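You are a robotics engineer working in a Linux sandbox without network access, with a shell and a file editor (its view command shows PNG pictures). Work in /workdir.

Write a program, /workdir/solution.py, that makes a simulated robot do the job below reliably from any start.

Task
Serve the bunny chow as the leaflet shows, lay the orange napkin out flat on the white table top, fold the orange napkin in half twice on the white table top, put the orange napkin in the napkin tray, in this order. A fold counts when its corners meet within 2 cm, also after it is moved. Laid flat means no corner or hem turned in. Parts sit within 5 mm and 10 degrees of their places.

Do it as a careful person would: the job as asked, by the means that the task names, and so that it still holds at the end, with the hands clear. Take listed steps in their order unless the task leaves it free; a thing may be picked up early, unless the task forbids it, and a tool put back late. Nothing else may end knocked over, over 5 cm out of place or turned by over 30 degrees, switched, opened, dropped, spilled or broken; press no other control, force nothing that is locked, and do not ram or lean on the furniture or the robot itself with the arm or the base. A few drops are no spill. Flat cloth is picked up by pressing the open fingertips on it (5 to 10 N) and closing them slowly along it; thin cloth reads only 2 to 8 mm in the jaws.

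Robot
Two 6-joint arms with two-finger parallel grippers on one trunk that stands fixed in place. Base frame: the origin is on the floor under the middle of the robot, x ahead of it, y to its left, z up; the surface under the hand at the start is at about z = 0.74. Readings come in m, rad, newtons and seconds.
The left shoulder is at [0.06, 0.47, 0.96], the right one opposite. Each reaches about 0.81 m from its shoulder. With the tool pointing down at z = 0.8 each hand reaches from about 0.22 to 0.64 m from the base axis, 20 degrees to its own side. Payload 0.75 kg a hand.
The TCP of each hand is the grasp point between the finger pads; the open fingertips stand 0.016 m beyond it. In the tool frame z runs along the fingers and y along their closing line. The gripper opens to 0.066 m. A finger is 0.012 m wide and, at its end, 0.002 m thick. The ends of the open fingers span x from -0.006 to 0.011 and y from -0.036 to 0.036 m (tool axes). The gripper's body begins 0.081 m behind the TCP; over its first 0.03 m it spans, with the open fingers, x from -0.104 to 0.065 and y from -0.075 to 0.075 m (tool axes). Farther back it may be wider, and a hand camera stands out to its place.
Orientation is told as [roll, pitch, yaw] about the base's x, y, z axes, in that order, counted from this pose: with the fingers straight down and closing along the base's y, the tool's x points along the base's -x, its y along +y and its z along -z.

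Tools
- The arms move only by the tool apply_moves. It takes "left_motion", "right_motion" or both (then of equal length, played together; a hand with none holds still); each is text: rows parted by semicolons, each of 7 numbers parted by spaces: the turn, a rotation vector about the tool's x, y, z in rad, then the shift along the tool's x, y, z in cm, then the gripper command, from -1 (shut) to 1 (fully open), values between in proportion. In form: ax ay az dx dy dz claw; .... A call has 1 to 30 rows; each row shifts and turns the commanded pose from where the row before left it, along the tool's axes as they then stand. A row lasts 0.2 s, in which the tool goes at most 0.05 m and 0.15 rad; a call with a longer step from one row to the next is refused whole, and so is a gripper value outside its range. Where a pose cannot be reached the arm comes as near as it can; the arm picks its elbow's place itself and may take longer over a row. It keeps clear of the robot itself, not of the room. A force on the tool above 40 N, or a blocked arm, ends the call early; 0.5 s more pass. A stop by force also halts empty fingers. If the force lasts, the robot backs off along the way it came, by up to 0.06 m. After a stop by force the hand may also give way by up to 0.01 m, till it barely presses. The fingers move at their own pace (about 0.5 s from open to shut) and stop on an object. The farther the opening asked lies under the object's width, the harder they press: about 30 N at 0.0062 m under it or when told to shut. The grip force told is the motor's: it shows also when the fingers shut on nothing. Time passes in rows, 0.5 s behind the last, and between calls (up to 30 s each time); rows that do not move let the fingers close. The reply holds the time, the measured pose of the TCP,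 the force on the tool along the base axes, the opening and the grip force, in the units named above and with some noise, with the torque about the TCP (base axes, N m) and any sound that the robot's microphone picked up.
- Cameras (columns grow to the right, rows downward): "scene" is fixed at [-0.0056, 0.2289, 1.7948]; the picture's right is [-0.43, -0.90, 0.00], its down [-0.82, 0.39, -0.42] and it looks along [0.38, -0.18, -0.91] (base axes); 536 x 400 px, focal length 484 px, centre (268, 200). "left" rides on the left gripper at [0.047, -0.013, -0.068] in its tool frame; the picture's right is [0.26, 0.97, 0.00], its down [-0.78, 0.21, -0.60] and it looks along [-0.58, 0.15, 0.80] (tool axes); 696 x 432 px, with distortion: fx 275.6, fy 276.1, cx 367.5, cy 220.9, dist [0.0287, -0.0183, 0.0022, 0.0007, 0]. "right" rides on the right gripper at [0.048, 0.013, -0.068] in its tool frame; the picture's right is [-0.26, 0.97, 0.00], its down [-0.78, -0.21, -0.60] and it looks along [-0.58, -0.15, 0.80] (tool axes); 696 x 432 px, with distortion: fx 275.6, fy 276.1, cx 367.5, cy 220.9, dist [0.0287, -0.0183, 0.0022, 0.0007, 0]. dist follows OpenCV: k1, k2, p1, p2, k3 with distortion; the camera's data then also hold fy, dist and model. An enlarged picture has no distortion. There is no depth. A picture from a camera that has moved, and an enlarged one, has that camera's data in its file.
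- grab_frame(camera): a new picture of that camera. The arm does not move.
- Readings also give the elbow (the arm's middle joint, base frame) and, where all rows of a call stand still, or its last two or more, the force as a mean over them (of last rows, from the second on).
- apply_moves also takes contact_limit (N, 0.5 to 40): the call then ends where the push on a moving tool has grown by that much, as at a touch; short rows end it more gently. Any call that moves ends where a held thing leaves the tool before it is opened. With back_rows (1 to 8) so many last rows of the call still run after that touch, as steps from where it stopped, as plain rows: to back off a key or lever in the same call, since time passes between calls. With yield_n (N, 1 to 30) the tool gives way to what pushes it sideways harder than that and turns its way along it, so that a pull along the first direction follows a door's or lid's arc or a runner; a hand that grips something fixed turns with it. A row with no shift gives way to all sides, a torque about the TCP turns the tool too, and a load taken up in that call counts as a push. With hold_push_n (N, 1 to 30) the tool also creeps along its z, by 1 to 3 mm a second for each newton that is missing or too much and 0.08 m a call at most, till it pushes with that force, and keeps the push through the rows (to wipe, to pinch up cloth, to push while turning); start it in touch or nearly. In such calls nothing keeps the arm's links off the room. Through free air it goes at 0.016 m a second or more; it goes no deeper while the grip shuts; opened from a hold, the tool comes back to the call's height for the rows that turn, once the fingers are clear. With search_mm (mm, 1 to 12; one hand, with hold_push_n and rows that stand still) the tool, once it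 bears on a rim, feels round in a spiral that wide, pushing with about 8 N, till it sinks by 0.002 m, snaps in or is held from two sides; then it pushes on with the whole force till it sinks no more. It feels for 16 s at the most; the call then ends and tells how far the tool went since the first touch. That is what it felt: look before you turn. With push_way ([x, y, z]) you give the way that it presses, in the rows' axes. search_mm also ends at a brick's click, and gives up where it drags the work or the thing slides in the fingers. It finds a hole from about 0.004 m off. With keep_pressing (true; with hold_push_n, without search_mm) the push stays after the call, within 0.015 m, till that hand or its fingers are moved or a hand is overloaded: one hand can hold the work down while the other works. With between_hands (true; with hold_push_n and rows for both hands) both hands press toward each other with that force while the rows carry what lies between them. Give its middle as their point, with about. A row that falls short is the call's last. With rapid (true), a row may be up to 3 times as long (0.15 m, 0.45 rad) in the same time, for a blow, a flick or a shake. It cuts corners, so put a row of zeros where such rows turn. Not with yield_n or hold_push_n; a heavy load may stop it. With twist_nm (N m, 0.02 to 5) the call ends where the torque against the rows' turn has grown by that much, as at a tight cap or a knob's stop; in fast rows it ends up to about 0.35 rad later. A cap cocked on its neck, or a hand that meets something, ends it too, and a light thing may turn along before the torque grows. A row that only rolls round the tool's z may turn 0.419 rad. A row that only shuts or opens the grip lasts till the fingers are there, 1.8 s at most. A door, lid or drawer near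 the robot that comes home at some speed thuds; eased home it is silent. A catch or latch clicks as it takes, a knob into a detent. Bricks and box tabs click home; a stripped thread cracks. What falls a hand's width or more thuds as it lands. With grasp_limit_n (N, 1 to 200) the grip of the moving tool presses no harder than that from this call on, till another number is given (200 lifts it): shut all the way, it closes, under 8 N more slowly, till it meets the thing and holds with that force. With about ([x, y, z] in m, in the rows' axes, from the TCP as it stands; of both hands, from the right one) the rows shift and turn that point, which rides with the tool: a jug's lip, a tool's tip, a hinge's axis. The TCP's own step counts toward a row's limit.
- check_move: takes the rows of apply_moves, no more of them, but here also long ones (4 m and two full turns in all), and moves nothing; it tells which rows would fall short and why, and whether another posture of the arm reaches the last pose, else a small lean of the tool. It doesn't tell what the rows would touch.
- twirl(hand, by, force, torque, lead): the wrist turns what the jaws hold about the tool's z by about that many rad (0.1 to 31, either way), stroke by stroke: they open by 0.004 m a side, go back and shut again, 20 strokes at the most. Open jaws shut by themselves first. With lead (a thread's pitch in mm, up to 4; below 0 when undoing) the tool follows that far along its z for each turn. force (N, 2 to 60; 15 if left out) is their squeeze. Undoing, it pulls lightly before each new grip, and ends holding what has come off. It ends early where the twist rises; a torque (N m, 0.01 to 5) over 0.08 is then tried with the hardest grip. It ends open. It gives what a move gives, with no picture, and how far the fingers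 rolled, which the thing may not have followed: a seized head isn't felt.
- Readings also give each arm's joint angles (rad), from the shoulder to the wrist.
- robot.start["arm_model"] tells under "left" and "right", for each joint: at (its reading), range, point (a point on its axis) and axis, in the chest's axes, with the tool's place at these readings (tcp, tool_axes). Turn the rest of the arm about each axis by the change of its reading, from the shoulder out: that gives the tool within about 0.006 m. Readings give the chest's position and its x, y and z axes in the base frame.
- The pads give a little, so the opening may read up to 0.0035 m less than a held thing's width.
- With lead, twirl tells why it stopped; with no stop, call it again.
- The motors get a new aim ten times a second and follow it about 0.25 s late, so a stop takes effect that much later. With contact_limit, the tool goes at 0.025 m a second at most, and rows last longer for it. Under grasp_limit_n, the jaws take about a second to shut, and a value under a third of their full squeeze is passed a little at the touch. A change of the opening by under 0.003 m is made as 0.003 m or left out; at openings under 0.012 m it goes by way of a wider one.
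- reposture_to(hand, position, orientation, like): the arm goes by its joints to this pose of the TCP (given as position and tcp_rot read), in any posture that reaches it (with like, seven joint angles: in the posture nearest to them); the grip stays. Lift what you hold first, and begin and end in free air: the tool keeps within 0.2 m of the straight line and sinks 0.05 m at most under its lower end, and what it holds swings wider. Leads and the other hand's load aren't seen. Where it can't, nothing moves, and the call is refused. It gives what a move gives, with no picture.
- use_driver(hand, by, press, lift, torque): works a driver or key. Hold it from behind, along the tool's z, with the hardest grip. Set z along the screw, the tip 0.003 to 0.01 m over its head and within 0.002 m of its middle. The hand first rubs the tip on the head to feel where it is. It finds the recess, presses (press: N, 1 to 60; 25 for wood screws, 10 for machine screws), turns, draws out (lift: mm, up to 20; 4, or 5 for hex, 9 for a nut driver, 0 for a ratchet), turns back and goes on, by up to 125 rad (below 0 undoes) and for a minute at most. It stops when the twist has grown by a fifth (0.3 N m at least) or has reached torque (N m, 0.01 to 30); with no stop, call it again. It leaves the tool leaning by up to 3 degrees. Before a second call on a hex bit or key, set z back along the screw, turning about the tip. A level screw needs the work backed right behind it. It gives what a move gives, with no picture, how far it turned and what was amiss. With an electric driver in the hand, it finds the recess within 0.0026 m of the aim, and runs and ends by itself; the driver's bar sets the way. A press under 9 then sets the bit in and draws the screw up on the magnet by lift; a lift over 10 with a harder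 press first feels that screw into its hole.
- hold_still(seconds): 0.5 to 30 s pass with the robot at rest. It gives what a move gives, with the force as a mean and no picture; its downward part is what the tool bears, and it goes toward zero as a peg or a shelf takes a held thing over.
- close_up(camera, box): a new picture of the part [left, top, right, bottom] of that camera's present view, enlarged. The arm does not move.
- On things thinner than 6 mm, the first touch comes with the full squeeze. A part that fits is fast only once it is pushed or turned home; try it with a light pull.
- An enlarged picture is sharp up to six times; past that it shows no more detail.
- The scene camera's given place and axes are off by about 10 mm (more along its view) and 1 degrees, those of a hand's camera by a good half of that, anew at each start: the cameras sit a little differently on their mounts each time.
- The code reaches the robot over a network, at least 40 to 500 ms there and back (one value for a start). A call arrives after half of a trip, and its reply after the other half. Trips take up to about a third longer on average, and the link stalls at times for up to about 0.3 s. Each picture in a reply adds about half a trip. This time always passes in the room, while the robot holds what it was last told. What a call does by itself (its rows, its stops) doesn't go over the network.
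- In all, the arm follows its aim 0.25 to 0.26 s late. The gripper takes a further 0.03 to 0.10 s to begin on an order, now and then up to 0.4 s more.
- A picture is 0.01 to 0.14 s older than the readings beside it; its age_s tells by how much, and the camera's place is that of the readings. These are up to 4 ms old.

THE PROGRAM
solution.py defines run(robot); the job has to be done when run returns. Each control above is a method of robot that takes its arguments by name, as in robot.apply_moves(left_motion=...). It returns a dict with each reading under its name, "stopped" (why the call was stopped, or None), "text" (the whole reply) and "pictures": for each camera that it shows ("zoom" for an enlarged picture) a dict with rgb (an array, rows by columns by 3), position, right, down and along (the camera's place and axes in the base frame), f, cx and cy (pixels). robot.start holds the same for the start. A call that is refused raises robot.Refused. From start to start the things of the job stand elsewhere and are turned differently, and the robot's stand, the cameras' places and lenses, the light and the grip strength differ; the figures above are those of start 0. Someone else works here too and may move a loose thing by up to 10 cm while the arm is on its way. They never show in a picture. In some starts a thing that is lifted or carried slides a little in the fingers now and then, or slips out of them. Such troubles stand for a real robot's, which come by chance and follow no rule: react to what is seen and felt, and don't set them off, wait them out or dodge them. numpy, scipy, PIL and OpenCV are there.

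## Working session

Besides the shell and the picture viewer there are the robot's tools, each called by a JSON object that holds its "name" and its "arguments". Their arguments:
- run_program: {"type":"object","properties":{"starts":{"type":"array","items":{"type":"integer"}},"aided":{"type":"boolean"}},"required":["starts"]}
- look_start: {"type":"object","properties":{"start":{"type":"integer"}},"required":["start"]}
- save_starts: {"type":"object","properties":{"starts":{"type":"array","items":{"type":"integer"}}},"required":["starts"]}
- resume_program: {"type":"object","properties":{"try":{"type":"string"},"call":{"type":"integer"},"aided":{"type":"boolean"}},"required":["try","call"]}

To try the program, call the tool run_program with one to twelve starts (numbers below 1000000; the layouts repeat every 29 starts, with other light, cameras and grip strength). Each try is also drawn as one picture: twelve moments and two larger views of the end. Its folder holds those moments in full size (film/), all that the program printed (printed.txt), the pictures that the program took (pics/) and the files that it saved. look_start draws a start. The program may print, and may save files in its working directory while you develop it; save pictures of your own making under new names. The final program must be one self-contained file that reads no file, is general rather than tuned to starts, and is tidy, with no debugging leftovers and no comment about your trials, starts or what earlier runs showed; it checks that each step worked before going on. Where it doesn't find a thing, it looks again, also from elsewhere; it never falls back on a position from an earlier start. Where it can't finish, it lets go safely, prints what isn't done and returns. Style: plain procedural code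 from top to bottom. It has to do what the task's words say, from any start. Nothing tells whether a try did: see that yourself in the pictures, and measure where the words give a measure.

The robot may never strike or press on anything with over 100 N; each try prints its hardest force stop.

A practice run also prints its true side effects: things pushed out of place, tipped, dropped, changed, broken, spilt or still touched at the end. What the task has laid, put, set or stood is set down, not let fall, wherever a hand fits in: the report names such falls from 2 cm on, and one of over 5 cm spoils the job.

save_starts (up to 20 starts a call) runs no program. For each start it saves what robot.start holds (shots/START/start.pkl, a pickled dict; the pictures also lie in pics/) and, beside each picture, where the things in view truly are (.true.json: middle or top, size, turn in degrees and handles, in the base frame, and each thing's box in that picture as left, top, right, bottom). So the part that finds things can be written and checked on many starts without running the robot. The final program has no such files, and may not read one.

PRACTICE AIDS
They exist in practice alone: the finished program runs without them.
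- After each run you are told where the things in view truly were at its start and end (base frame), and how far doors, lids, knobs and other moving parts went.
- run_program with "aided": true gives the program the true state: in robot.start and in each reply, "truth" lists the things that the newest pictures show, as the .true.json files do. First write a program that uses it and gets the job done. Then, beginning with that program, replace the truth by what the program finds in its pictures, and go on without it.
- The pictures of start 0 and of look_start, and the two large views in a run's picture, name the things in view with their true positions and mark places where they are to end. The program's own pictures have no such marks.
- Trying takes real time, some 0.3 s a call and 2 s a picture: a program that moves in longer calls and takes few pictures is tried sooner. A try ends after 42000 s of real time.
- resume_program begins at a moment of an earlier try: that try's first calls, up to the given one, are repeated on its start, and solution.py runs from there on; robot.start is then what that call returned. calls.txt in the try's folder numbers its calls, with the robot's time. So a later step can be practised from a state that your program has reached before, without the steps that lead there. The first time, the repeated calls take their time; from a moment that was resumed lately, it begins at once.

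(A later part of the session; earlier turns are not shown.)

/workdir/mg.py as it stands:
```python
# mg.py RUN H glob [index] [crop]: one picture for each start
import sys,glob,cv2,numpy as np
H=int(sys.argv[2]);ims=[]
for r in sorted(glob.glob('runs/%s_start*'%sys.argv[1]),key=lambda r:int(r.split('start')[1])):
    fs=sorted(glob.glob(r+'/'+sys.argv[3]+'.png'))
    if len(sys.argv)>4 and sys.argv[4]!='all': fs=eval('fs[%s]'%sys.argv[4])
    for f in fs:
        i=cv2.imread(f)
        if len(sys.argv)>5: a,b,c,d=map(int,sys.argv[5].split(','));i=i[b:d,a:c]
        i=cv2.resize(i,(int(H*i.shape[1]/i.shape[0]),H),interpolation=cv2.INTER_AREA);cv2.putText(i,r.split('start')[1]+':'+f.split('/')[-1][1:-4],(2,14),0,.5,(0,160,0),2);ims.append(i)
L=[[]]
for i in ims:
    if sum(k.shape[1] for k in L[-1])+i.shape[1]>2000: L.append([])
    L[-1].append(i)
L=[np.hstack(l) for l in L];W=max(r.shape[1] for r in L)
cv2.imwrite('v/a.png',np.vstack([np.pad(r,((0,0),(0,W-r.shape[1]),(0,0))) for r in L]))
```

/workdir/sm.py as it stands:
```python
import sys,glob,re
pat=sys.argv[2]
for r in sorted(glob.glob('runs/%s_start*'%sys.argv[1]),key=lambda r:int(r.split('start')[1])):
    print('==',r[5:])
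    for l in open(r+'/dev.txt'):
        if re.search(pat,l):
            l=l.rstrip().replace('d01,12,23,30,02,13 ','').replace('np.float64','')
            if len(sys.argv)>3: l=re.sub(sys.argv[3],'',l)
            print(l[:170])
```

```bash
cd /workdir; python3 sm.py 126 'VARIANT|FOLD|gathered|pinched|hang|off|F2|CHECK|TRAY|stop:|LAY FAILED' | cut -c1-220 | head -200
```

```text
== 126_start30
VARIANT (0.056, 13, 0.013, 0.001)
FOLD 1 [-1.   -0.03] 2>1: -290,4,0 3>0: -283,14,-3 | z 1 top 13
   touch [ 2 -1  3] 6N 46 [1 0 3] 7N 46 2.4s [0.0115, 0.0115]   gathered 2>1: -258,2,0 3>0: -256,7,8 | z 1 top 18
   lift [5, 6] 3 5.8s gap [(0.0018, 27), (0.0024, 5)]   pinched 2>1: -261,9,0 3>0: -255,9,7 | z 1 top 21
   hang 2>1: -10,-2,4 3>0: -10,0,4 | z 19 top 164
   off 2>1: -2,-7,0 3>0: 1,-2,7 | z 2 top 17
   CHECK 2 ok
   CHECK 2 ok
FOLD 2 [-1.   -0.05] 1>2: 6,0,-1 0>2: -290,3,-1 3>2: -292,2,6 | z 2 top 16 max 298
   touch [ 1 -2  3] 13N 56 [2 1 3] 13N 56   [403] stop: row 8 (left hand): the held thing left the tool; the comman []
 3.0s [0.0115, 0.0109]   gathered 1>2: 9,-2,0 0>2: -248,4,-1 3>2: -249,1,5 | z 2 top 16 max 258
   lift [7, 0] 0 0.9s gap [(0.0024, 27), (0.0032, 27)]   pinched 1>2: 17,-7,1 0>2: -247,9,0 3>2: -246,7,6 | z 1 top 26 max 264
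   hang 1>2: 0,-6,-20 0>2: -9,-5,-19 3>2: -14,-5,-12 | z 40 top 176 max 22
   off 1>2: -29,-13,-2 0>2: -26,-9,-2 3>2: -25,-11,5 | z 3 top 22 max 32
   CHECK 4 ok
F2 max 32 rel 2,-2,-7 4,3,-7 -24,-12,-5 c3 [485. -71.   8.] open 0.27 top 22
   hang 1>2: 9,4,-4 0>2: 17,19,-2 3>2: 6,26,4 | z 30 top 178 max 27
   off 1>2: 2,7,0 0>2: 1,8,1 3>2: -2,4,10 | z 6 top 20 max 11
TRAY max 11 rel 4,-3,-9 3,-4,-10 -4,-2,-10 c3 [305. 331.  16.] open 0.26 top 20
== 126_start31
VARIANT (0.062, 13, 0.014, 0.001)
FOLD 1 [-1.    0.02] 2>1: -287,-5,1 3>0: -292,3,1 | z 1 top 15
   touch [-1  0  3] 6N 46 [0 0 2] 7N 46 2.2s [0.0119, 0.0119]   gathered 2>1: -255,1,0 3>0: -259,5,2 | z 1 top 16
   lift [6, 7] 4 1.2s gap [(0.002, 33), (0.0018, 33)]   pinched 2>1: -255,5,0 3>0: -265,9,2 | z 1 top 24
   hang 2>1: -10,-2,7 3>0: -4,1,1 | z 17 top 165
   off 2>1: -10,-1,20 3>0: -1,2,1 | z 1 top 21
   CHECK 2 ok
   CHECK 2 ok
FOLD 2 [-1.   -0.05] 1>2: 2,6,-1 0>2: -293,6,-1 3>2: -291,8,0 | z 2 top 9 max 295
   touch [ 2 -2  3] 14N 62 [2 1 3] 12N 62 2.9s [0.0121, 0.0131]   gathered 1>2: 1,5,-1 0>2: -244,-2,-1 3>2: -241,-1,0 | z 2 top 31 max 246
   lift [0, 0] 0 5.8s gap [(0.0025, 33), (0.0067, 10)]   pinched 1>2: 1,6,-1 0>2: -240,1,-1 3>2: -235,4,0 | z 2 top 31 max 242
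   hang 1>2: -11,-1,-7 0>2: -13,-22,-28 3>2: -13,-5,-5 | z 36 top 174 max 38
   off 1>2: -11,-3,-1 0>2: -35,-24,-4 3>2: -12,-6,4 | z 5 top 16 max 43
   CHECK 4 ok
F2 max 43 rel 23,18,-8 -1,-3,-5 -12,-7,-4 c3 [467. -67.   9.] open 0.28 top 16
   hang 1>2: 3,-16,-1 0>2: 13,-34,-3 3>2: 13,-38,20 | z 33 top 188 max 45
   off 1>2: 2,-4,2 0>2: 18,-7,-3 3>2: 15,13,2 | z 10 top 29 max 22
TRAY max 22 rel 20,-1,-5 14,-16,0 10,-17,-2 c3 [385. 533.  12.] open 0.27 top 29
== 126_start32
VARIANT (0.056, 13, 0.013, 0.001)
FOLD 1 [-1.    0.04] 2>1: -297,0,0 3>0: -277,-1,0 | z 1 top 13
   touch [0 0 0] 8N 46 [2 0 2] 7N 46 3.2s [0.0118, 0.0129]   gathered 2>1: -262,1,0 3>0: -246,3,0 | z 1 top 24
   lift [7, 7] 4 1.0s gap [(0.0019, 33), (0.0019, 33)]   pinched 2>1: -266,8,0 3>0: -246,9,0 | z 1 top 23
   hang 2>1: -10,17,6 3>0: 1,13,-25 | z 10 top 161
   off 2>1: 1,15,0 3>0: -7,28,0 | z 1 top 16
   CHECK 2 ok
   CHECK 2 ok
FOLD 2 [-1.   -0.04] 1>2: -15,2,0 0>2: -310,-17,0 3>2: -294,3,0 | z 1 top 15 max 311
   touch [ 1 -1  1] 12N 56 [0 1 2] 13N 56   [472] stop: row 7 (right hand): the held thing left the tool; the comma []
 8.9s [0.0185, 0.0166]   gathered 1>2: -15,5,0 0>2: -271,-2,0 3>2: -254,16,0 | z 1 top 22 max 271
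   lift [5, 1] 0 1.1s gap [(0.0019, 33), (0.0026, 33)]   pinched 1>2: -16,6,0 0>2: -281,-9,0 3>2: -261,13,0 | z 1 top 31 max 281
   hang 1>2: -2,1,14 0>2: -29,-57,-3 3>2: -14,-41,13 | z 25 top 183 max 66
   off 1>2: 10,-5,-1 0>2: -22,-43,0 3>2: 3,-38,-4 | z 6 top 31 max 49
   CHECK 4 BAD
F2 max 49 rel 26,1,4 -11,-31,3 -2,-38,4 c3 [457. -16.   2.] open 0.27 top 31
   hang 1>2: -9,206,-28 0>2: 52,167,-17 3>2: 13,21,8 | z 32 top 184 max 208
   off 1>2: 38,193,11 0>2: 122,86,-4 3>2: 13,21,-4 | z 11 top 49 max 196
TRAY max 196 rel 109,64,0 25,171,15 -13,-21,4 c3 [320. 516.   7.] open 0.3 top 49
TRAY max 200 rel 162,41,34 74,158,24 -17,-19,4 c3 [323. 511.   7.] open 0.31 top 51
TRAY max 201 rel 158,51,30 70,162,6 -18,-18,4 c3 [324. 513.   7.] open 0.3 top 43
TRAY max 201 rel 165,66,20 70,164,-1 -18,-17,4 c3 [327. 518.   7.] open 0.29 top 41
== 126_start33
VARIANT (0.062, 13, 0.014, 0.001)
   [192] stop: row 6 (right hand): the held thing left the tool; the comma []
FOLD 1 [-1.    0.06] 2>1: -292,0,-1 3>0: -256,3,0 | z 2 top 16
   touch [ 0 -2  2] 7N 45 [1 1 2] 7N 46 4.8s [0.0135, 0.0125]   gathered 2>1: -261,5,0 3>0: -224,10,0 | z 1 top 15
   lift [5, 5] 4 0.9s gap [(0.0018, 21), (0.0021, 22)]   pinched 2>1: -264,8,0 3>0: -226,10,0 | z 1 top 19
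   hang 2>1: -6,9,6 3>0: 0,16,-2 | z 15 top 163
   off 2>1: 3,12,0 3>0: 0,16,1 | z 1 top 15
   CHECK 2 ok
   CHECK 2 ok
FOLD 2 [-1.   -0.04] 1>2: -11,3,0 0>2: -305,-16,0 3>2: -288,-19,1 | z 1 top 15 max 305
   touch [ 1 -1  2] 12N 62 [1 1 3] 12N 62 2.5s [0.0122, 0.013]   gathered 1>2: -10,2,0 0>2: -252,-21,0 3>2: -234,-24,1 | z 1 top 37 max 253
   lift [0, 1] 0 5.5s gap [(0.0044, 3), (0.0101, 20)]   pinched 1>2: -10,1,0 0>2: -248,-24,0 3>2: -230,-27,1 | z 1 top 32 max 249
   hang 1>2: 45,-86,-25 0>2: -29,-98,-25 3>2: -9,-58,0 | z 26 top 166 max 105
   off 1>2: 28,-108,-3 0>2: -51,-130,-3 3>2: -1,-62,-3 | z 4 top 23 max 139
   CHECK 4 BAD
F2 max 139 rel 65,53,0 -16,52,0 -16,-60,3 c3 [470. -21.   1.] open 0.33 top 23
   hang 1>2: 24,44,-11 0>2: -41,82,-29 3>2: -45,46,27 | z 30 top 183 max 96
   off 1>2: -40,77,-33 0>2: -105,79,-24 3>2: -18,-22,-12 | z 34 top 49 max 134
TRAY max 134 rel 133,-10,-12 86,-54,-21 3,-28,12 c3 [436. 291.  22.] open 0.28 top 49
TRAY max 125 rel 119,-23,29 95,-47,35 1,-34,13 c3 [428. 320.  18.] open 0.27 top 53
TRAY max 126 rel 121,-29,25 73,-45,30 0,-30,26 c3 [430. 332.  12.] open 0.25 top 42
TRAY max 127 rel 119,-40,19 86,-58,22 9,-34,25 c3 [426. 348.  13.] open 0.24 top 46
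== 126_start34
VARIANT (0.056, 13, 0.013, 0.001)
FOLD 1 [-0.99  0.13] 2>1: -292,-6,3 3>0: -283,-1,1 | z 1 top 12
   touch [2 0 2] 7N 46 [0 2 4] 6N 46 2.0s [0.0122, 0.0118]   gathered 2>1: -256,4,3 3>0: -256,7,0 | z 1 top 21
   lift [6, 7] 4 0.9s gap [(0.0019, 33), (0.0019, 33)]   pinched 2>1: -255,11,3 3>0: -257,13,0 | z 1 top 22
   hang 2>1: -28,12,6 3>0: -4,13,-31 | z 16 top 163
   off 2>1: -2,11,2 3>0: -29,6,0 | z 1 top 15
   CHECK 2 ok
   CHECK 2 ok
FOLD 2 [-1.   -0.02] 1>2: -10,-2,-2 0>2: -301,-18,-2 3>2: -292,11,-2 | z 3 top 15 max 302
   touch [ 1 -1  2] 13N 56 [1 4 4] 14N 56 2.4s [0.0134, 0.012]   gathered 1>2: -11,-2,-2 0>2: -262,-27,-2 3>2: -242,9,-2 | z 3 top 26 max 264
   [398] stop: row 1 (left hand): the held thing left the tool; the comman []
   lift [1, 0] 0 5.5s gap [(0.0019, 33), (0.0029, 8)]   pinched 1>2: -7,-6,-1 0>2: -258,-45,-1 3>2: -240,-10,-1 | z 2 top 24 max 262
   hang 1>2: -1,-17,-7 0>2: -14,-57,-34 3>2: -12,-39,-18 | z 47 top 178 max 68
   off 1>2: -12,-22,-5 0>2: -45,-57,-5 3>2: -31,-37,-3 | z 6 top 24 max 73
   CHECK 4 BAD
F2 max 73 rel 14,20,-2 -18,-16,-2 -30,-38,3 c3 [481. -55.   3.] open 0.29 top 24
   hang 1>2: 10,177,-5 0>2: 34,160,-30 3>2: 4,13,-2 | z 31 top 184 max 177
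   off 1>2: 78,156,24 0>2: 122,125,-9 3>2: 22,9,-3 | z 10 top 52 max 176
TRAY max 176 rel 133,76,-6 102,120,27 -24,-1,3 c3 [383. 459.   7.] open 0.28 top 52
TRAY max 186 rel 145,63,0 114,125,-4 -23,-1,-1 c3 [420. 464.  10.] open 0.32 top 55
TRAY max 187 rel 147,62,2 114,125,-3 -25,-1,0 c3 [421. 464.   9.] open 0.33 top 53
TRAY max 187 rel 149,61,5 113,125,-3 -27,-1,0 c3 [421. 464.   9.] open 0.33 top 52
== 126_start35
VARIANT (0.062, 13, 0.014, 0.001)
FOLD 1 [-1.    0.01] 2>1: -291,-4,0 3>0: -291,-2,0 | z 1 top 9
   touch [1 0 2] 7N 46 [3 0 2] 7N 46 3.7s [0.0114, 0.0112]   gathered 2>1: -258,-3,0 3>0: -255,1,0 | z 1 top 23
   lift [6, 6] 4 1.1s gap [(0.0018, 27), (0.002, 27)]   pinched 2>1: -261,-3,0 3>0: -257,-1,0 | z 1 top 23
   hang 2>1: -14,-2,6 3>0: -3,-2,4 | z 13 top 164
   off 2>1: 4,-4,1 3>0: 0,0,1 | z 1 top 11
   CHECK 2 ok
   CHECK 2 ok
FOLD 2 [-1.   -0.06] 1>2: 4,5,-1 0>2: -291,1,-1 3>2: -291,1,0 | z 2 top 12 max 296
   touch [ 2 -1  2] 14N 62 [2 2 2] 13N 62 4.3s [0.0129, 0.0138]   gathered 1>2: 4,4,-1 0>2: -243,-5,-1 3>2: -243,-6,0 | z 2 top 25 max 247
   lift [0, 0] 0 5.6s gap [(0.0049, 5), (0.0097, 26)]   pinched 1>2: 4,4,-1 0>2: -244,-5,-1 3>2: -244,-6,0 | z 2 top 19 max 248
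   hang 1>2: -3,-5,-7 0>2: -19,-1,-20 3>2: -23,-8,-17 | z 35 top 168 max 29
   off 1>2: -12,-3,0 0>2: -27,2,0 3>2: -26,-2,1 | z 1 top 20 max 27
   CHECK 4 ok
F2 max 27 rel 1,-4,-1 -14,1,-1 -26,-3,-1 c3 [480. -56.   2.] open 0.28 top 20
   hang 1>2: 10,0,-7 0>2: 24,-8,-6 3>2: 35,-28,-1 | z 40 top 181 max 45
   off 1>2: 22,-15,15 0>2: 55,-35,-5 3>2: 73,-36,-1 | z 19 top 51 max 82
TRAY max 82 rel 0,-18,-4 -19,-52,16 -34,-74,1 c3 [518. 590.  18.] open 0.23 top 51
TRAY max 104 rel -2,-33,9 -18,-63,16 -38,-97,-9 c3 [489. 585.  15.] open 0.24 top 40
TRAY max 110 rel -1,-37,4 -19,-72,15 -39,-102,-11 c3 [468. 578.  17.] open 0.24 top 39
== 126_start36
VARIANT (0.056, 13, 0.013, 0.001)
== 126_start37
VARIANT (0.062, 13, 0.014, 0.001)
FOLD 1 [-1.   -0.01] 2>1: -292,1,0 3>0: -292,0,3 | z 1 top 9
   touch [1 0 2] 7N 46 [2 1 4] 7N 46 2.1s [0.0124, 0.0115]   gathered 2>1: -258,1,0 3>0: -258,1,2 | z 1 top 21
   lift [6, 6] 4 5.7s gap [(0.0016, 33), (0.0023, 6)]   pinched 2>1: -249,2,0 3>0: -257,2,2 | z 1 top 25
   hang 2>1: -3,-6,-20 3>0: -16,-6,1 | z 31 top 167
   off 2>1: -22,-9,0 3>0: -10,-6,4 | z 1 top 19
   CHECK 2 ok
   CHECK 2 ok
FOLD 2 [-1.   -0.07] 1>2: 8,-21,0 0>2: -286,-15,0 3>2: -292,-5,3 | z 1 top 15 max 300
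   touch [ 1 -2  3] 14N 62 [1 2 4] 14N 62 2.7s [0.0126, 0.0131]   gathered 1>2: 10,-25,0 0>2: -238,-17,0 3>2: -243,-15,3 | z 1 top 30 max 253
   lift [0, 0] 1 1.1s gap [(0.0025, 33), (0.0092, 33)]   pinched 1>2: 7,-30,0 0>2: -238,-12,0 3>2: -242,-10,3 | z 1 top 30 max 250
   hang 1>2: 12,-77,-25 0>2: 0,-43,-5 3>2: -17,-21,-5 | z 26 top 174 max 82
   off 1>2: 12,-97,-5 0>2: -15,-34,-4 3>2: -17,-26,2 | z 5 top 26 max 98
   CHECK 4 BAD
F2 max 98 rel -1,8,-6 -23,73,-7 -19,-24,-2 c3 [474. -40.   7.] open 0.28 top 26
   hang 1>2: 108,139,-24 0>2: 71,118,-25 3>2: 27,-39,4 | z 31 top 183 max 197
   off 1>2: 148,75,0 0>2: 110,54,-2 3>2: 18,-5,6 | z 7 top 58 max 165
TRAY max 165 rel -41,102,-8 -54,143,-6 -9,-16,-6 c3 [407. 515.  13.] open 0.25 top 58
TRAY max 165 rel -19,104,-6 -22,151,-5 -7,-13,-6 c3 [406. 513.  12.] open 0.26 top 44
TRAY max 167 rel -12,104,-8 -10,155,-7 -7,-12,-8 c3 [406. 510.  14.] open 0.26 top 39
TRAY max 166 rel -6,108,-8 -1,156,-7 -6,-10,-8 c3 [407. 509.  14.] open 0.26 top 39
== 126_start38
VARIANT (0.056, 13, 0.013, 0.001)
FOLD 1 [-1.   -0.01] 2>1: -280,3,0 3>0: -290,-1,1 | z 1 top 12
   touch [-1  0  1] 8N 46 [1 1 3] 6N 46 3.1s [0.0118, 0.0119]   gathered 2>1: -252,3,0 3>0: -257,0,1 | z 1 top 20
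   lift [5, 6] 3 1.2s gap [(0.0018, 33), (0.0017, 33)]   pinched 2>1: -250,-4,-1 3>0: -263,-5,1 | z 2 top 22
   hang 2>1: -2,-7,-18 3>0: -4,-7,-3 | z 23 top 167
   off 2>1: -22,-8,-1 3>0: -5,-7,0 | z 2 top 15
   CHECK 2 ok
   CHECK 2 ok
FOLD 2 [-1.   -0.06] 1>2: 7,-19,1 0>2: -288,-10,0 3>2: -296,-6,0 | z 1 top 15 max 303
   touch [ 0 -1  1] 12N 56 [0 2 4] 13N 56 2.4s [0.0123, 0.0126]   gathered 1>2: 13,-24,1 0>2: -242,-28,0 3>2: -250,-31,1 | z 1 top 28 max 263
   lift [0, 0] 0 5.8s gap [(0.0029, 7), (0.0096, 32)]   pinched 1>2: 15,-25,1 0>2: -244,-20,0 3>2: -250,-22,1 | z 1 top 27 max 264
   hang 1>2: 20,-67,-29 0>2: 11,-65,-29 3>2: -5,-16,-11 | z 30 top 173 max 76
   off 1>2: -29,-87,-5 0>2: -46,-69,-5 3>2: -17,-26,1 | z 6 top 22 max 92
   CHECK 4 BAD
F2 max 92 rel 36,38,-6 22,59,-6 -20,-23,-1 c3 [463. -46.   7.] open 0.3 top 22
   hang 1>2: 22,170,-23 0>2: -13,139,-33 3>2: 15,10,-2 | z 34 top 184 max 173
   off 1>2: 89,191,-7 0>2: 84,158,-11 3>2: 33,37,-2 | z 12 top 47 max 211
TRAY max 211 rel 98,88,-9 116,115,-5 -46,-19,2 c3 [287. 392.  10.] open 0.33 top 47
TRAY max 206 rel 103,77,-8 110,117,-7 -43,-20,3 c3 [326. 394.   9.] open 0.34 top 47
TRAY max 203 rel 105,71,-7 112,112,-7 -41,-20,5 c3 [333. 393.   8.] open 0.34 top 44
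TRAY max 203 rel 112,71,-8 113,114,-8 -38,-21,4 c3 [346. 392.   9.] open 0.34 top 43
== 126_start39
VARIANT (0.062, 13, 0.014, 0.001)
FOLD 1 [-1.   -0.05] 2>1: -292,-5,-2 3>0: -292,7,6 | z 3 top 11
   touch [-1  0  1] 10N 46 [1 2 2] 8N 46 4.4s [0.0129, 0.0132]   gathered 2>1: -265,-6,-2 3>0: -260,7,8 | z 3 top 21
   lift [4, 6] 3 1.0s gap [(0.0017, 28), (0.0017, 28)]   pinched 2>1: -265,-7,-2 3>0: -258,3,8 | z 3 top 24
   hang 2>1: -11,0,6 3>0: -3,4,5 | z 9 top 164
   off 2>1: 2,-5,1 3>0: 5,6,10 | z 1 top 11
   CHECK 2 ok
   CHECK 2 ok
FOLD 2 [-1.   -0.07] 1>2: 5,3,-1 0>2: -290,1,-1 3>2: -284,-4,9 | z 2 top 11 max 295
   touch [1 0 2] 14N 62 [0 1 3] 13N 62 5.0s [0.0142, 0.0122]   gathered 1>2: 4,3,-1 0>2: -240,-3,-1 3>2: -233,-6,10 | z 2 top 27 max 244
   lift [0, 0] 0 1.5s gap [(0.0026, 9), (0.0092, 28)]   pinched 1>2: 5,3,-1 0>2: -238,-4,-1 3>2: -231,-8,10 | z 2 top 27 max 243
   hang 1>2: 31,-50,-30 0>2: -11,-54,-30 3>2: -37,15,-1 | z 31 top 169 max 98
   off 1>2: 16,-68,-3 0>2: -33,-85,14 3>2: -18,-15,-2 | z 3 top 34 max 92
   CHECK 4 ok
F2 max 92 rel 23,68,16 -28,57,-1 -20,-13,2 c3 [477. -46.   1.] open 0.27 top 34
   hang 1>2: 138,91,-34 0>2: 98,97,-28 3>2: 0,-36,-4 | z 40 top 182 max 191
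   off 1>2: 139,38,4 0>2: 124,40,0 3>2: -11,6,8 | z 6 top 54 max 153
TRAY max 153 rel -98,98,-8 -104,112,-4 -1,12,-8 c3 [567. 557.  14.] open 0.23 top 54
TRAY max 154 rel -93,103,-8 -99,117,-5 0,14,-8 c3 [543. 585.  14.] open 0.24 top 39
== 126_start40
VARIANT (0.056, 13, 0.013, 0.001)
FOLD 1 [-1.   -0.04] 2>1: -290,-2,1 3>0: -288,-4,2 | z 1 top 8
   touch [ 2 -2  3] 8N 46 [1 1 2] 6N 46 2.8s [0.0122, 0.0122]   gathered 2>1: -258,-1,3 3>0: -256,-1,2 | z 1 top 16
   lift [6, 4] 3 0.9s gap [(0.0019, 26), (0.0019, 26)]   pinched 2>1: -259,5,2 3>0: -260,4,2 | z 1 top 21
```

```bash
cd /workdir; cat src/p8_fold.py; cat src/p9_run.py; cat e38.py e42.py ex.py
```

```text
# ---------------------------------------------------------------- folding

# The napkin is pinched along its middle and lifted, so that its halves hang together; then it is laid down, crease first.
# The way down: how far the fingertips have gone on, their height, and the hand's tilt.
LAYING = np.array([(0.0, 0.162, 0.15), (0.015, 0.135, 0.2), (0.06, 0.115, 0.3), (0.11, 0.075, 0.45), (0.15, 0.03, 0.6), (0.18, 0.012, 0.65)])
ENTERING = np.array([(-0.15, 0.175, 0.1), (-0.09, 0.145, 0.2), (-0.03, 0.11, 0.3), (0.025, 0.07, 0.45), (0.05, 0.04, 0.55), (0.06, 0.022, 0.6)])
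LEAVING = np.array([(0.016, 0.02, -0.08), (0.018, 0.06, -0.35)])
TRAY_LEVEL = 0.011
V = dict(pinch1=(0.046, 7.0, 0.013, 0.005), pinch2=(0.052, 8.0, 0.014, 0.003), lean2=0.15, tilt2=0.48, regrip=(0.034, 0.3, 0.012))


def tipped(pose, forward, angle):
    """This pose, with the hand leaning over in this direction."""
    angles = Rotation.from_matrix(spin(angle * np.r_[-forward[1], forward[0], 0.0]) @ attitude(pose) @ DOWN).as_euler("xyz")
    return np.r_[pose[:3], pose[3:] + wrap(angles - pose[3:])]


def route_of(grip, forward, steps):
    """The poses of a hand that goes from this grip through these steps of [ahead, height, tilt]."""
    return np.array([tipped(grip + np.r_[ahead * forward, height, 0, 0, 0], forward, tilt) for ahead, height, tilt in steps])


def route_cost(hand, route, skip=()):
    return awkwardness(hand, np.array(route), np.full(len(route), 0.024), ["heap", *skip]).sum()


def ease_off(hands, height):
    """Raise the pressing fingertips by this much, in small steps."""
    floors = {hand: where(hand)[2] for hand in hands}
    creep({hand: raised(where(hand), height) for hand in hands})
    for _ in range(6):
        low = [hand for hand in hands if where(hand)[2] < floors[hand] + height - 0.001]
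        if not low:
            break
        glide({hand: raised(ARM[hand]["goal"], 0.003) for hand in low}, pace=0.002, fine=True)
    print('   lift', [round((where(h)[2] - floors[h]) * 1e3) for h in hands], _, end='')  #D


def pinch_ridge(poses, opening, force, loose, lift):
    """Gather a ridge under the pressing fingertips, then ease off and take hold of it.  True if all hands hold it."""
    glide({hand: raised(pose, 0.04) for hand, pose in poses.items()}, pace=0.015, opening=opening, grasp_limit_n=200)
    lower(poses, [0.022, 0.01, 0.003])
    press(poses, force, 0.012)
    print('   touch', *[(str(((where(h) - poses[h]) * 1e3).round()[:3].astype(int)) + ' %.0fN %.0f' % (push_felt(h), gap(h) * 1e3)) for h in poses], end='')  #D
    t0 = JOB['reply']['time']  #D
    set_opening(poses, loose, int((opening - loose) / 0.006) + 1)
    print(' %.1fs' % (JOB['reply']['time'] - t0), [gap(h) for h in poses], end='')  #D
    stack('   gathered')  #D
    ease_off(poses, lift)
    return shut(poses)


def shut(hands):
    t0 = JOB['reply']['time']  #D
    set_opening(hands, 0.0)
    print(' %.1fs' % (JOB['reply']['time'] - t0), 'gap', [(gap(h), round(JOB['reply'][h + '_grasp_force'])) for h in hands], end='')  #D
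    return holds(hands)


def lay_down(routes, forward):
    """Draw the hanging napkin down along these routes, let go of its crease and slip the fingers off it."""
    glide({hand: route[:2] for hand, route in routes.items()}, pace=0.015)
    stack('   hang'); snap('hang', at=np.mean([where(h)[:3] for h in routes], 0) - [0, 0, .07], rad=.2)  #D
    glide({hand: route[2:4] for hand, route in routes.items()}, pace=0.015)
    glide({hand: route[4:] for hand, route in routes.items()}, pace=0.012)
    stack('   low %s %s' % ([round((where(h)[2] - TABLE) * 1e3) for h in routes], [gap(h) for h in routes]))  #D
    set_opening(routes, 0.02, 2)
    glide({hand: route_of(route[-1], forward, LEAVING) for hand, route in routes.items()}, pace=0.012)
    for hand in routes:
        renew_aim(hand)
    stack('   off')  #D
    JOB["cloth"] = np.mean([route[-1, :2] for route in routes.values()], 0) - 0.055 * forward + circle(0.1)


def fold(corners, layers):
    """Both hands take the middles of the napkin's sides, lift it, and lay it down towards the robot."""
    ends = np.array([corners[[1, 0], :2], corners[[2, 3], :2]])
    points = {hand: laid([length(far - near) / 2, -SIDE[hand] * 0.018], np.r_[near, heading(far - near)]) for hand, (near, far) in zip(HANDS, ends)}
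    span, yaw = length(points["left"] - points["right"]), heading((ends[:, 1] - ends[:, 0]).sum(0))
    side, lean, tilt = (1, -0.15, 1.0) if layers == 1 else (-1, V['lean2'], V['tilt2'])
    grips, routes, hang = {}, {}, np.array([np.clip(JOB["spot"][0] + 0.15, 0.515, 0.53), np.clip(corners[:, 1].mean(), -0.02, JOB["spot"][1])])
    for hand in HANDS:
        across = -side * SIDE[hand] * np.pi / 2
        grips[hand] = unwound(hand, [*points[hand], TABLE, 0.0, lean, yaw + across])
        over = unwound(hand, [*(hang + [0.0, SIDE[hand] * span / 2]), TABLE, 0.0, lean, across])
        routes[hand] = np.vstack([raised(grips[hand], LAYING[0, 1]), route_of(over, way(np.pi), LAYING * [1, 1, tilt])])
    stack('FOLD %d %s' % (layers, -way(yaw).round(2)), -way(yaw))  #D
    print('   cost', [round(route_cost(h, [grips[h], *routes[h]])) for h in routes], *[g.round(2) for g in grips.values()])  #D
    hover(grips)
    held = pinch_ridge(grips, *V['pinch%d' % layers])
    stack('   pinched')  #D
    if not held:
        smooth_down(grips)
        return False
    lay_down(routes, way(np.pi))
    return True


def turn_strip():
    """Turn the once folded napkin a quarter round on the table, its crease to the left, with a fingertip of each hand."""
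    start, end = cloth_box(), np.r_[JOB["spot"][0], min(JOB["spot"][1], 0.0), -np.pi / 2]
    places = np.linspace(start, end, 7)
    slide([{hand: cloth_pose(hand, laid([0.0, SIDE[hand] * 0.12], place), 0.0, place[2] + np.pi / 2)[0] for hand in HANDS} for place in places])
    JOB["cloth"] = end[:2] + circle(0.1)


def lies_in_layers(layers):
    """Look at the napkin.  Gives its corners if it lies as a clean rectangle of so many layers, else None."""
    views = see_napkin()
    if views is None:
        return None
    corners = spread_corners(views)
    sides = np.sort(length(corners[:, :2] - np.roll(corners[:, :2], 1, 0)))
    excess = sides - NAPKIN / np.repeat([min(layers, 2), max(layers / 2, 1)], 2)
    nap('L%d share %.3f %s %s' % (layers, cloth_share(), corners[:, 3].round(2), (excess * 1e3).round())); topmap('L%d' % layers, views, cloth_box()[:2], marks=corners[:, :2])  #D
    return corners if excess.min() > -0.03 and excess.max() < 0.016 and 0.88 < layers * cloth_share() < 1.08 else None


def plan_carry(corners):
    """The grip on the middle of the last crease, the route from there into the tray, and the way in."""
    outward = unit((corners[[1, 2]] - corners[[0, 3]])[:, :2].sum(0))
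    opening, tilt, inset = V['regrip']
    point, plans = corners[:, :2].mean(0) + (0.0735 - inset) * outward, []
    for across, entry in combinations([-np.pi / 2, np.pi / 2], PLACE["tray"][2] + np.arange(4) * np.pi / 2):
        grip, swing = unwound("left", [*point, TABLE, 0.0, 0.0, heading(outward) + across]), wrap(entry - heading(outward))
        route = route_of(np.r_[PLACE["tray"][:2], grip[2:5], grip[5] + swing], way(entry), ENTERING)
        route = np.vstack([route_of(grip, outward, [(0.0, 0.18, 0.1)]), route])
        grip = raised(tipped(grip, outward, tilt), opening / 2 * tilt)
        wound = np.abs(route[:, 5] - bearing("left", route)).max() > 2.8
        plans.append((route_cost("left", [grip, *route], ["tray"]) + 100 * wound + 20 * length(route[1, :2] - point), grip, route, way(entry)))
    print('   carry costs', [round(p[0]) for p in plans], PLACE['tray'])  #D
    return min(plans, key=lambda plan: plan[0])[1:]


def see_in_tray():
    """Look into the tray.  Gives the outline of the napkin there, or None."""
    views = [look_at("left", PLACE["tray"][:2] + [ahead, 0.0], 0.33) for ahead in (0.02, -0.06)]
    measure(views[1], "tray", 0.0)
    points = at_height(grid(PLACE["tray"][:2] - 0.18, PLACE["tray"][:2] + 0.18, 0.002), TABLE + TRAY_LEVEL)
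    JOB["cloth"] = largest_piece(np.nan_to_num(from_above(views, [likeness(view, "cloth on wood") for view in views], points)) > 0.5, points)
    topmap('tray', views, PLACE['tray'], .16, marks=[] if JOB['cloth'] is None else JOB['cloth'][::15]); rel('TRAY')  #D
    return JOB["cloth"]


def square_in_tray():
    """Slide the napkin under two fingertips until it lies within the tray's rim.  True once it is seen to."""
    for tries_left in (3, 2, 1, 0):
        if see_in_tray() is None:
            return False
        box, reach = cloth_box(), np.abs(own_frame(PLACE["tray"], JOB["cloth"])).max()
        print('   in tray', own_frame(PLACE['tray'], box[:2]).round(3), np.degrees(wrap(PLACE["tray"][2] - box[2], np.pi / 2)).round(), reach.round(3))  #D
        if reach < 0.092 or not tries_left:
            return reach < 0.1
        start = np.r_[at_height(box, TABLE + TRAY_LEVEL), 0.0, 0.0, 0.0]
        end = np.r_[at_height(PLACE["tray"], TABLE + TRAY_LEVEL), 0.0, 0.0, wrap(PLACE["tray"][2] - box[2], np.pi / 2)]
        slide([{"left": pose} for pose in np.linspace(start, end, 3)], OPENING)


def put_in_tray():
    """Take the folded napkin by its last crease, which keeps its layers together, and draw it into the tray."""
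    hand = "left"
    measure(look_at(hand, PLACE["tray"], 0.3), "tray", 0.14)
    corners = lies_in_layers(4)
    if corners is None:
        return False
    grip, route, entry = plan_carry(corners)
    hover({hand: grip})
    glide({hand: raised(grip, 0.04)}, pace=0.015, opening=V['regrip'][0])
    lower({hand: grip}, [0.022, 0.01, 0.003])
    press([hand], 3.0, 0.006)
    stack('   astride'); snap('astride', 'left')  #D
    set_opening([hand], 0.013, 4)
    if not shut([hand]):
        smooth_down({hand: grip})
        return False
    stack('   gripped'); snap('gripped', 'left')  #D
    lay_down({hand: route}, entry)
    return square_in_tray()


# ---------------------------------------------------------------- the job

NAPKIN_STEPS = ("napkin laid flat", "first fold", "second fold", "napkin in the tray")


def serve_all():
    """Look over the table and put the parts on the board in the leaflet's order.  True if all sit there."""
    views = survey(0.0) or survey(0.03) or survey(-0.04)
    if not views:
        return False
    find_things(views[:6])
    JOB["home"] = PLACE["board"].copy()
    draw_out_board()
    for name in SEATS:
        JOB['tag'] = name  #D
        if not serve(name):
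            return False
        JOB["done"].append(name)
    checkpoint('served')  #D
    return True


def fold_twice():
    """Spread the napkin and fold it twice.  Gives the direction of the last fold, or None."""
    JOB["done"] = list(SEATS)
    corners = lay_flat()
    if corners is None:
        return None
    JOB["done"].append("napkin laid flat")
    JOB['Q'] = corners; checkpoint('flat')  #D
    return fold_flat(corners)


def fold_flat(corners):
    if not fold(corners, 1) or lies_in_layers(2) is None:
        return False
    JOB["done"].append("first fold")
    checkpoint('f1')  #D
    turn_strip()
    corners = lies_in_layers(2)
    JOB['Q'] = corners; checkpoint('turned')  #D
    return corners is not None and fold(corners, 2)


def do_napkin():
    JOB["spot"] = napkin_spot()
    print('NAPKIN spot', JOB['spot'], JOB['edge'], PLACE.get('leaflet'), PLACE['tray'])  #D
    make_room()
    checkpoint('room')  #D
    if not fold_twice():
        return
    JOB["done"].append("second fold")
    checkpoint('f2')  #D
    if put_in_tray():
        JOB["done"].append("napkin in the tray")
    checkpoint('tray')  #D
    if slide_board(JOB["home"]):
        JOB["done"].append("board back in its place")


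def run(robot):
    begin(robot)
    for hand in HANDS:
        renew_aim(hand)
    if serve_all():
        do_napkin()
    for hand in HANDS:
        park(hand)
    missing = [step for step in (*SEATS, *NAPKIN_STEPS, "board back in its place") if step not in JOB["done"]]
    if missing:
        print("Not done:", ", ".join(missing))
_lil=lies_in_layers
def lies_in_layers(layers):
    global spread_corners
    sc=spread_corners;got=[]
    def keep(v): got.append(sc(v));return got[-1]
    spread_corners=keep
    try: r=_lil(layers)
    finally: spread_corners=sc
    print('   CHECK',layers,'ok' if r is not None else 'BAD')
    if layers==4: rel('F2')
    return got[-1] if got else None
_lay=lay_flat
def lay_flat():
    r=_lay()
    if r is None:
        print('LAY FAILED');checkpoint('layfail');v=see_napkin()
        if v and cloth_share()>.88: return spread_corners(v)
    return r
_tighten=tighten
def tighten(c):
    checkpoint('pull%d'%_DEV['calls']);_tighten(c)
_run=run
def run(robot):
    try: _run(robot)
    finally:
        print('END',JOB['done'],JOB['reply']['time'])
        for n in JOB['done'][:6]: seat_truth(n)
        dump()
_S=int(_os.getcwd().split('start')[-1])
V['pinch2']=[(.056,13,.013,.001),(.062,13,.014,.001)][_S%2]
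print('VARIANT',V['pinch2'])
def resume(robot, base, tag):
    restore(robot, base + '_' + _os.getcwd().split('_')[-1], tag); _DEV['n'] = 0
def nap(tag=''):
    n = truth('orange napkin'); C = np.array(n['own_corners'])
    print(tag, ' '.join('%d,%d,%d' % (c[0] * 1e3, c[1] * 1e3, round(c[2] * 1e3 - 740)) for c in C), 'open', n['lies_open'], 'top', round(n['top_z'] * 1e3 - 740), 'd01,12,23,30,02,13', [int(round(1000*np.linalg.norm(C[a] - C[b]))) for a,b in ((0,1),(1,2),(2,3),(3,0),(0,2),(1,3))]); return C
def top(name='top'):
    vs=see_napkin();nap(name);Q=spread_corners(vs);topmap(name,vs,cloth_box()[:2],marks=Q[:,:2]);print('   Q',Q[:,3].round(2),(length(Q[:,:2]-np.roll(Q[:,:2],1,0))*1e3).round(),'area %.3f'%(cv2.contourArea((JOB['cloth']*1e3).astype(np.float32))/298**2));return vs,Q
def RUN(): return int(_os.getcwd().split('/')[-1][:3])
def rel(tag=''):
    n=truth('orange napkin');C=np.array(n['own_corners']);D=length(C[:,None]-C[None])
    u=unit(C[:,:2].mean(0)-np.array(n['centre'][:2]));a=heading(u)+np.pi/4;R=(C-C[3]);R[:,:2]=np.c_[R[:,:2]@way(a),R[:,:2]@way(a+np.pi/2)]
    print(tag,'max %d'%round(D.max()*1e3),'rel',' '.join('%d,%d,%d'%tuple(np.round(r*1e3)) for r in R[:3]),'c3',(C[3]*1e3-[0,0,740]).round(),'open',n['lies_open'],'top',round(n['top_z']*1e3-740))
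def meet(tag,fw=None):
    """each lifted corner less the corner that it is to meet: ahead, to the left, up"""
    n=truth('orange napkin');C=np.array(n['own_corners'])
    if fw is not None:
        o=np.argsort(C[:,:2]@fw);lf=np.array([-fw[1],fw[0]]);P=[(i,[j for j in o[2:] if (i-j)%2][0] if length(C[o[0]]-C[o[1]])<.1 else min(o[2:],key=lambda j:abs((C[j]-C[i])[:2]@lf))) for i in sorted(o[:2],key=lambda i:-C[i,1] if length(C[o[0]]-C[o[1]])>.1 else C[i,2])]
        _DEV['meet']=(fw,lf,P);nap(tag);return
    fw,lf,P=_DEV['meet']
    print(tag,' '.join('%d>%d: %d,%d,%d'%(i,j,round((C[i]-C[j])[:2]@fw*1e3),round((C[i]-C[j])[:2]@lf*1e3),round((C[i]-C[j])[2]*1e3)) for i,j in P),'open',n['lies_open'],'top',round(n['top_z']*1e3-740))
def stack(tag, d=None):
    """corners less the lowest one: along d, to the left, up"""
    n=truth('orange napkin');C=np.array(n['own_corners'])
    if d is not None:
        a=C[:,:2]@d;o=np.argsort(-a);lf=np.array([-d[1],d[0]])
        if min(length(C[i]-C[j]) for i in range(4) for j in range(i))>.15:
            o=sorted(o[:2],key=lambda i:-C[i,:2]@lf);P=[(min((j for j in range(4) if j not in o),key=lambda j:abs((C[j]-C[i])[:2]@lf)),i) for i in o]
        else:
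            tb=max(o[:2],key=lambda i:i in _DEV['tops']);lb=o[0]+o[1]-tb;ta=[i for i in _DEV['tops'] if i!=tb][0];la=6-tb-lb-ta;P=[(lb,tb),(la,tb),(ta,tb)]
        if len(P)==2: _DEV['tops']=[p[0] for p in P]
        _DEV['stack']=(d,lf,P)
    d,lf,P=_DEV['stack'];D=length(C[:,None]-C[None])
    print(tag,' '.join('%d>%d: %d,%d,%d'%(i,j,round((C[i]-C[j])[:2]@d*1e3),round((C[i]-C[j])[:2]@lf*1e3),round((C[i]-C[j])[2]*1e3)) for i,j in P),'| z',round(C[P[0][1],2]*1e3-740),'top',round(n['top_z']*1e3-740),'max %d'%round(D.max()*1e3) if len(P)==3 else '')
def side(tag,target,yaw,hand='left',r=0.05,dist=.075):
    travel(hand,unwound(hand,np.r_[target[:2]-dist*way(yaw),.80,0,-.65,yaw]),OPENING)
    v=look(hand);u=project(v,np.array([target]))[0];s=r*276/length(v['eye']-target)
    p=JOB['robot'].close_up(camera=hand,box=[int(max(0,u[0]-s*1.6)),int(max(0,u[1]-s)),int(min(696,u[0]+s*1.6)),int(min(432,u[1]+s))])['pictures']['zoom']
    _DEV['n']+=1;cv2.imwrite('x%02d_%s.png'%(_DEV['n'],tag),p['rgb'][...,::-1])
def lax():
    _lil=globals()['lies_in_layers']
    def lies(layers):
        global spread_corners
        sc=spread_corners;got=[]
        def keep(v): got.append(sc(v));return got[-1]
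        spread_corners=keep
        try: r=_lil(layers)
        finally: spread_corners=sc
        if r is None: print('   CHECK',layers,'BAD')
        return got[-1] if got else None
    globals()['lies_in_layers']=lies
```

```bash
cd /workdir; ls runs | sed 's/_start.*//' | uniq -c | tail -60 | tr '\n' ' '; ls runs/126_start39; python3 mg.py 126 250 'x*L4*' all
```

```text
      1 067       1 068       1 069      10 070      10 071       1 072       1 073       1 074       1 075       1 076       1 077       1 078       1 079       1 080       1 081       1 082       1 083       1 084       1 085       1 086       1 087       1 088       1 089       1 090       1 091       1 092       1 093       1 094       1 095       1 096       1 097       1 098       1 099       1 100       1 101       1 102       1 103       1 104       1 105       1 106       1 107       1 108       1 109       1 110      12 111       1 112       1 113       1 114       1 115       1 116       1 117       1 118       1 119       1 120      12 121       1 122       1 123       1 124       1 125      12 126 calls.txt
ck_f1.pkl
ck_f2.pkl
ck_flat.pkl
ck_pull343.pkl
ck_pull362.pkl
ck_pull383.pkl
ck_pull401.pkl
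ck_pull463.pkl
ck_room.pkl
ck_served.pkl
ck_tray.pkl
ck_turned.pkl
dev.txt
film
film.png
log.pkl
pics
printed.txt
solution.py
x01_lay.png
x02_lay.png
x03_lay.png
x04_lay.png
x05_lay.png
x06_lay.png
x07_lay.png
x08_lay.png
x09_lay.png
x10_hang.png
x11_L2.png
x12_L2.png
x13_hang.png
x14_L4.png
x15_astride.png
x16_gripped.png
x17_hang.png
x18_tray.png
x19_tray.png
```

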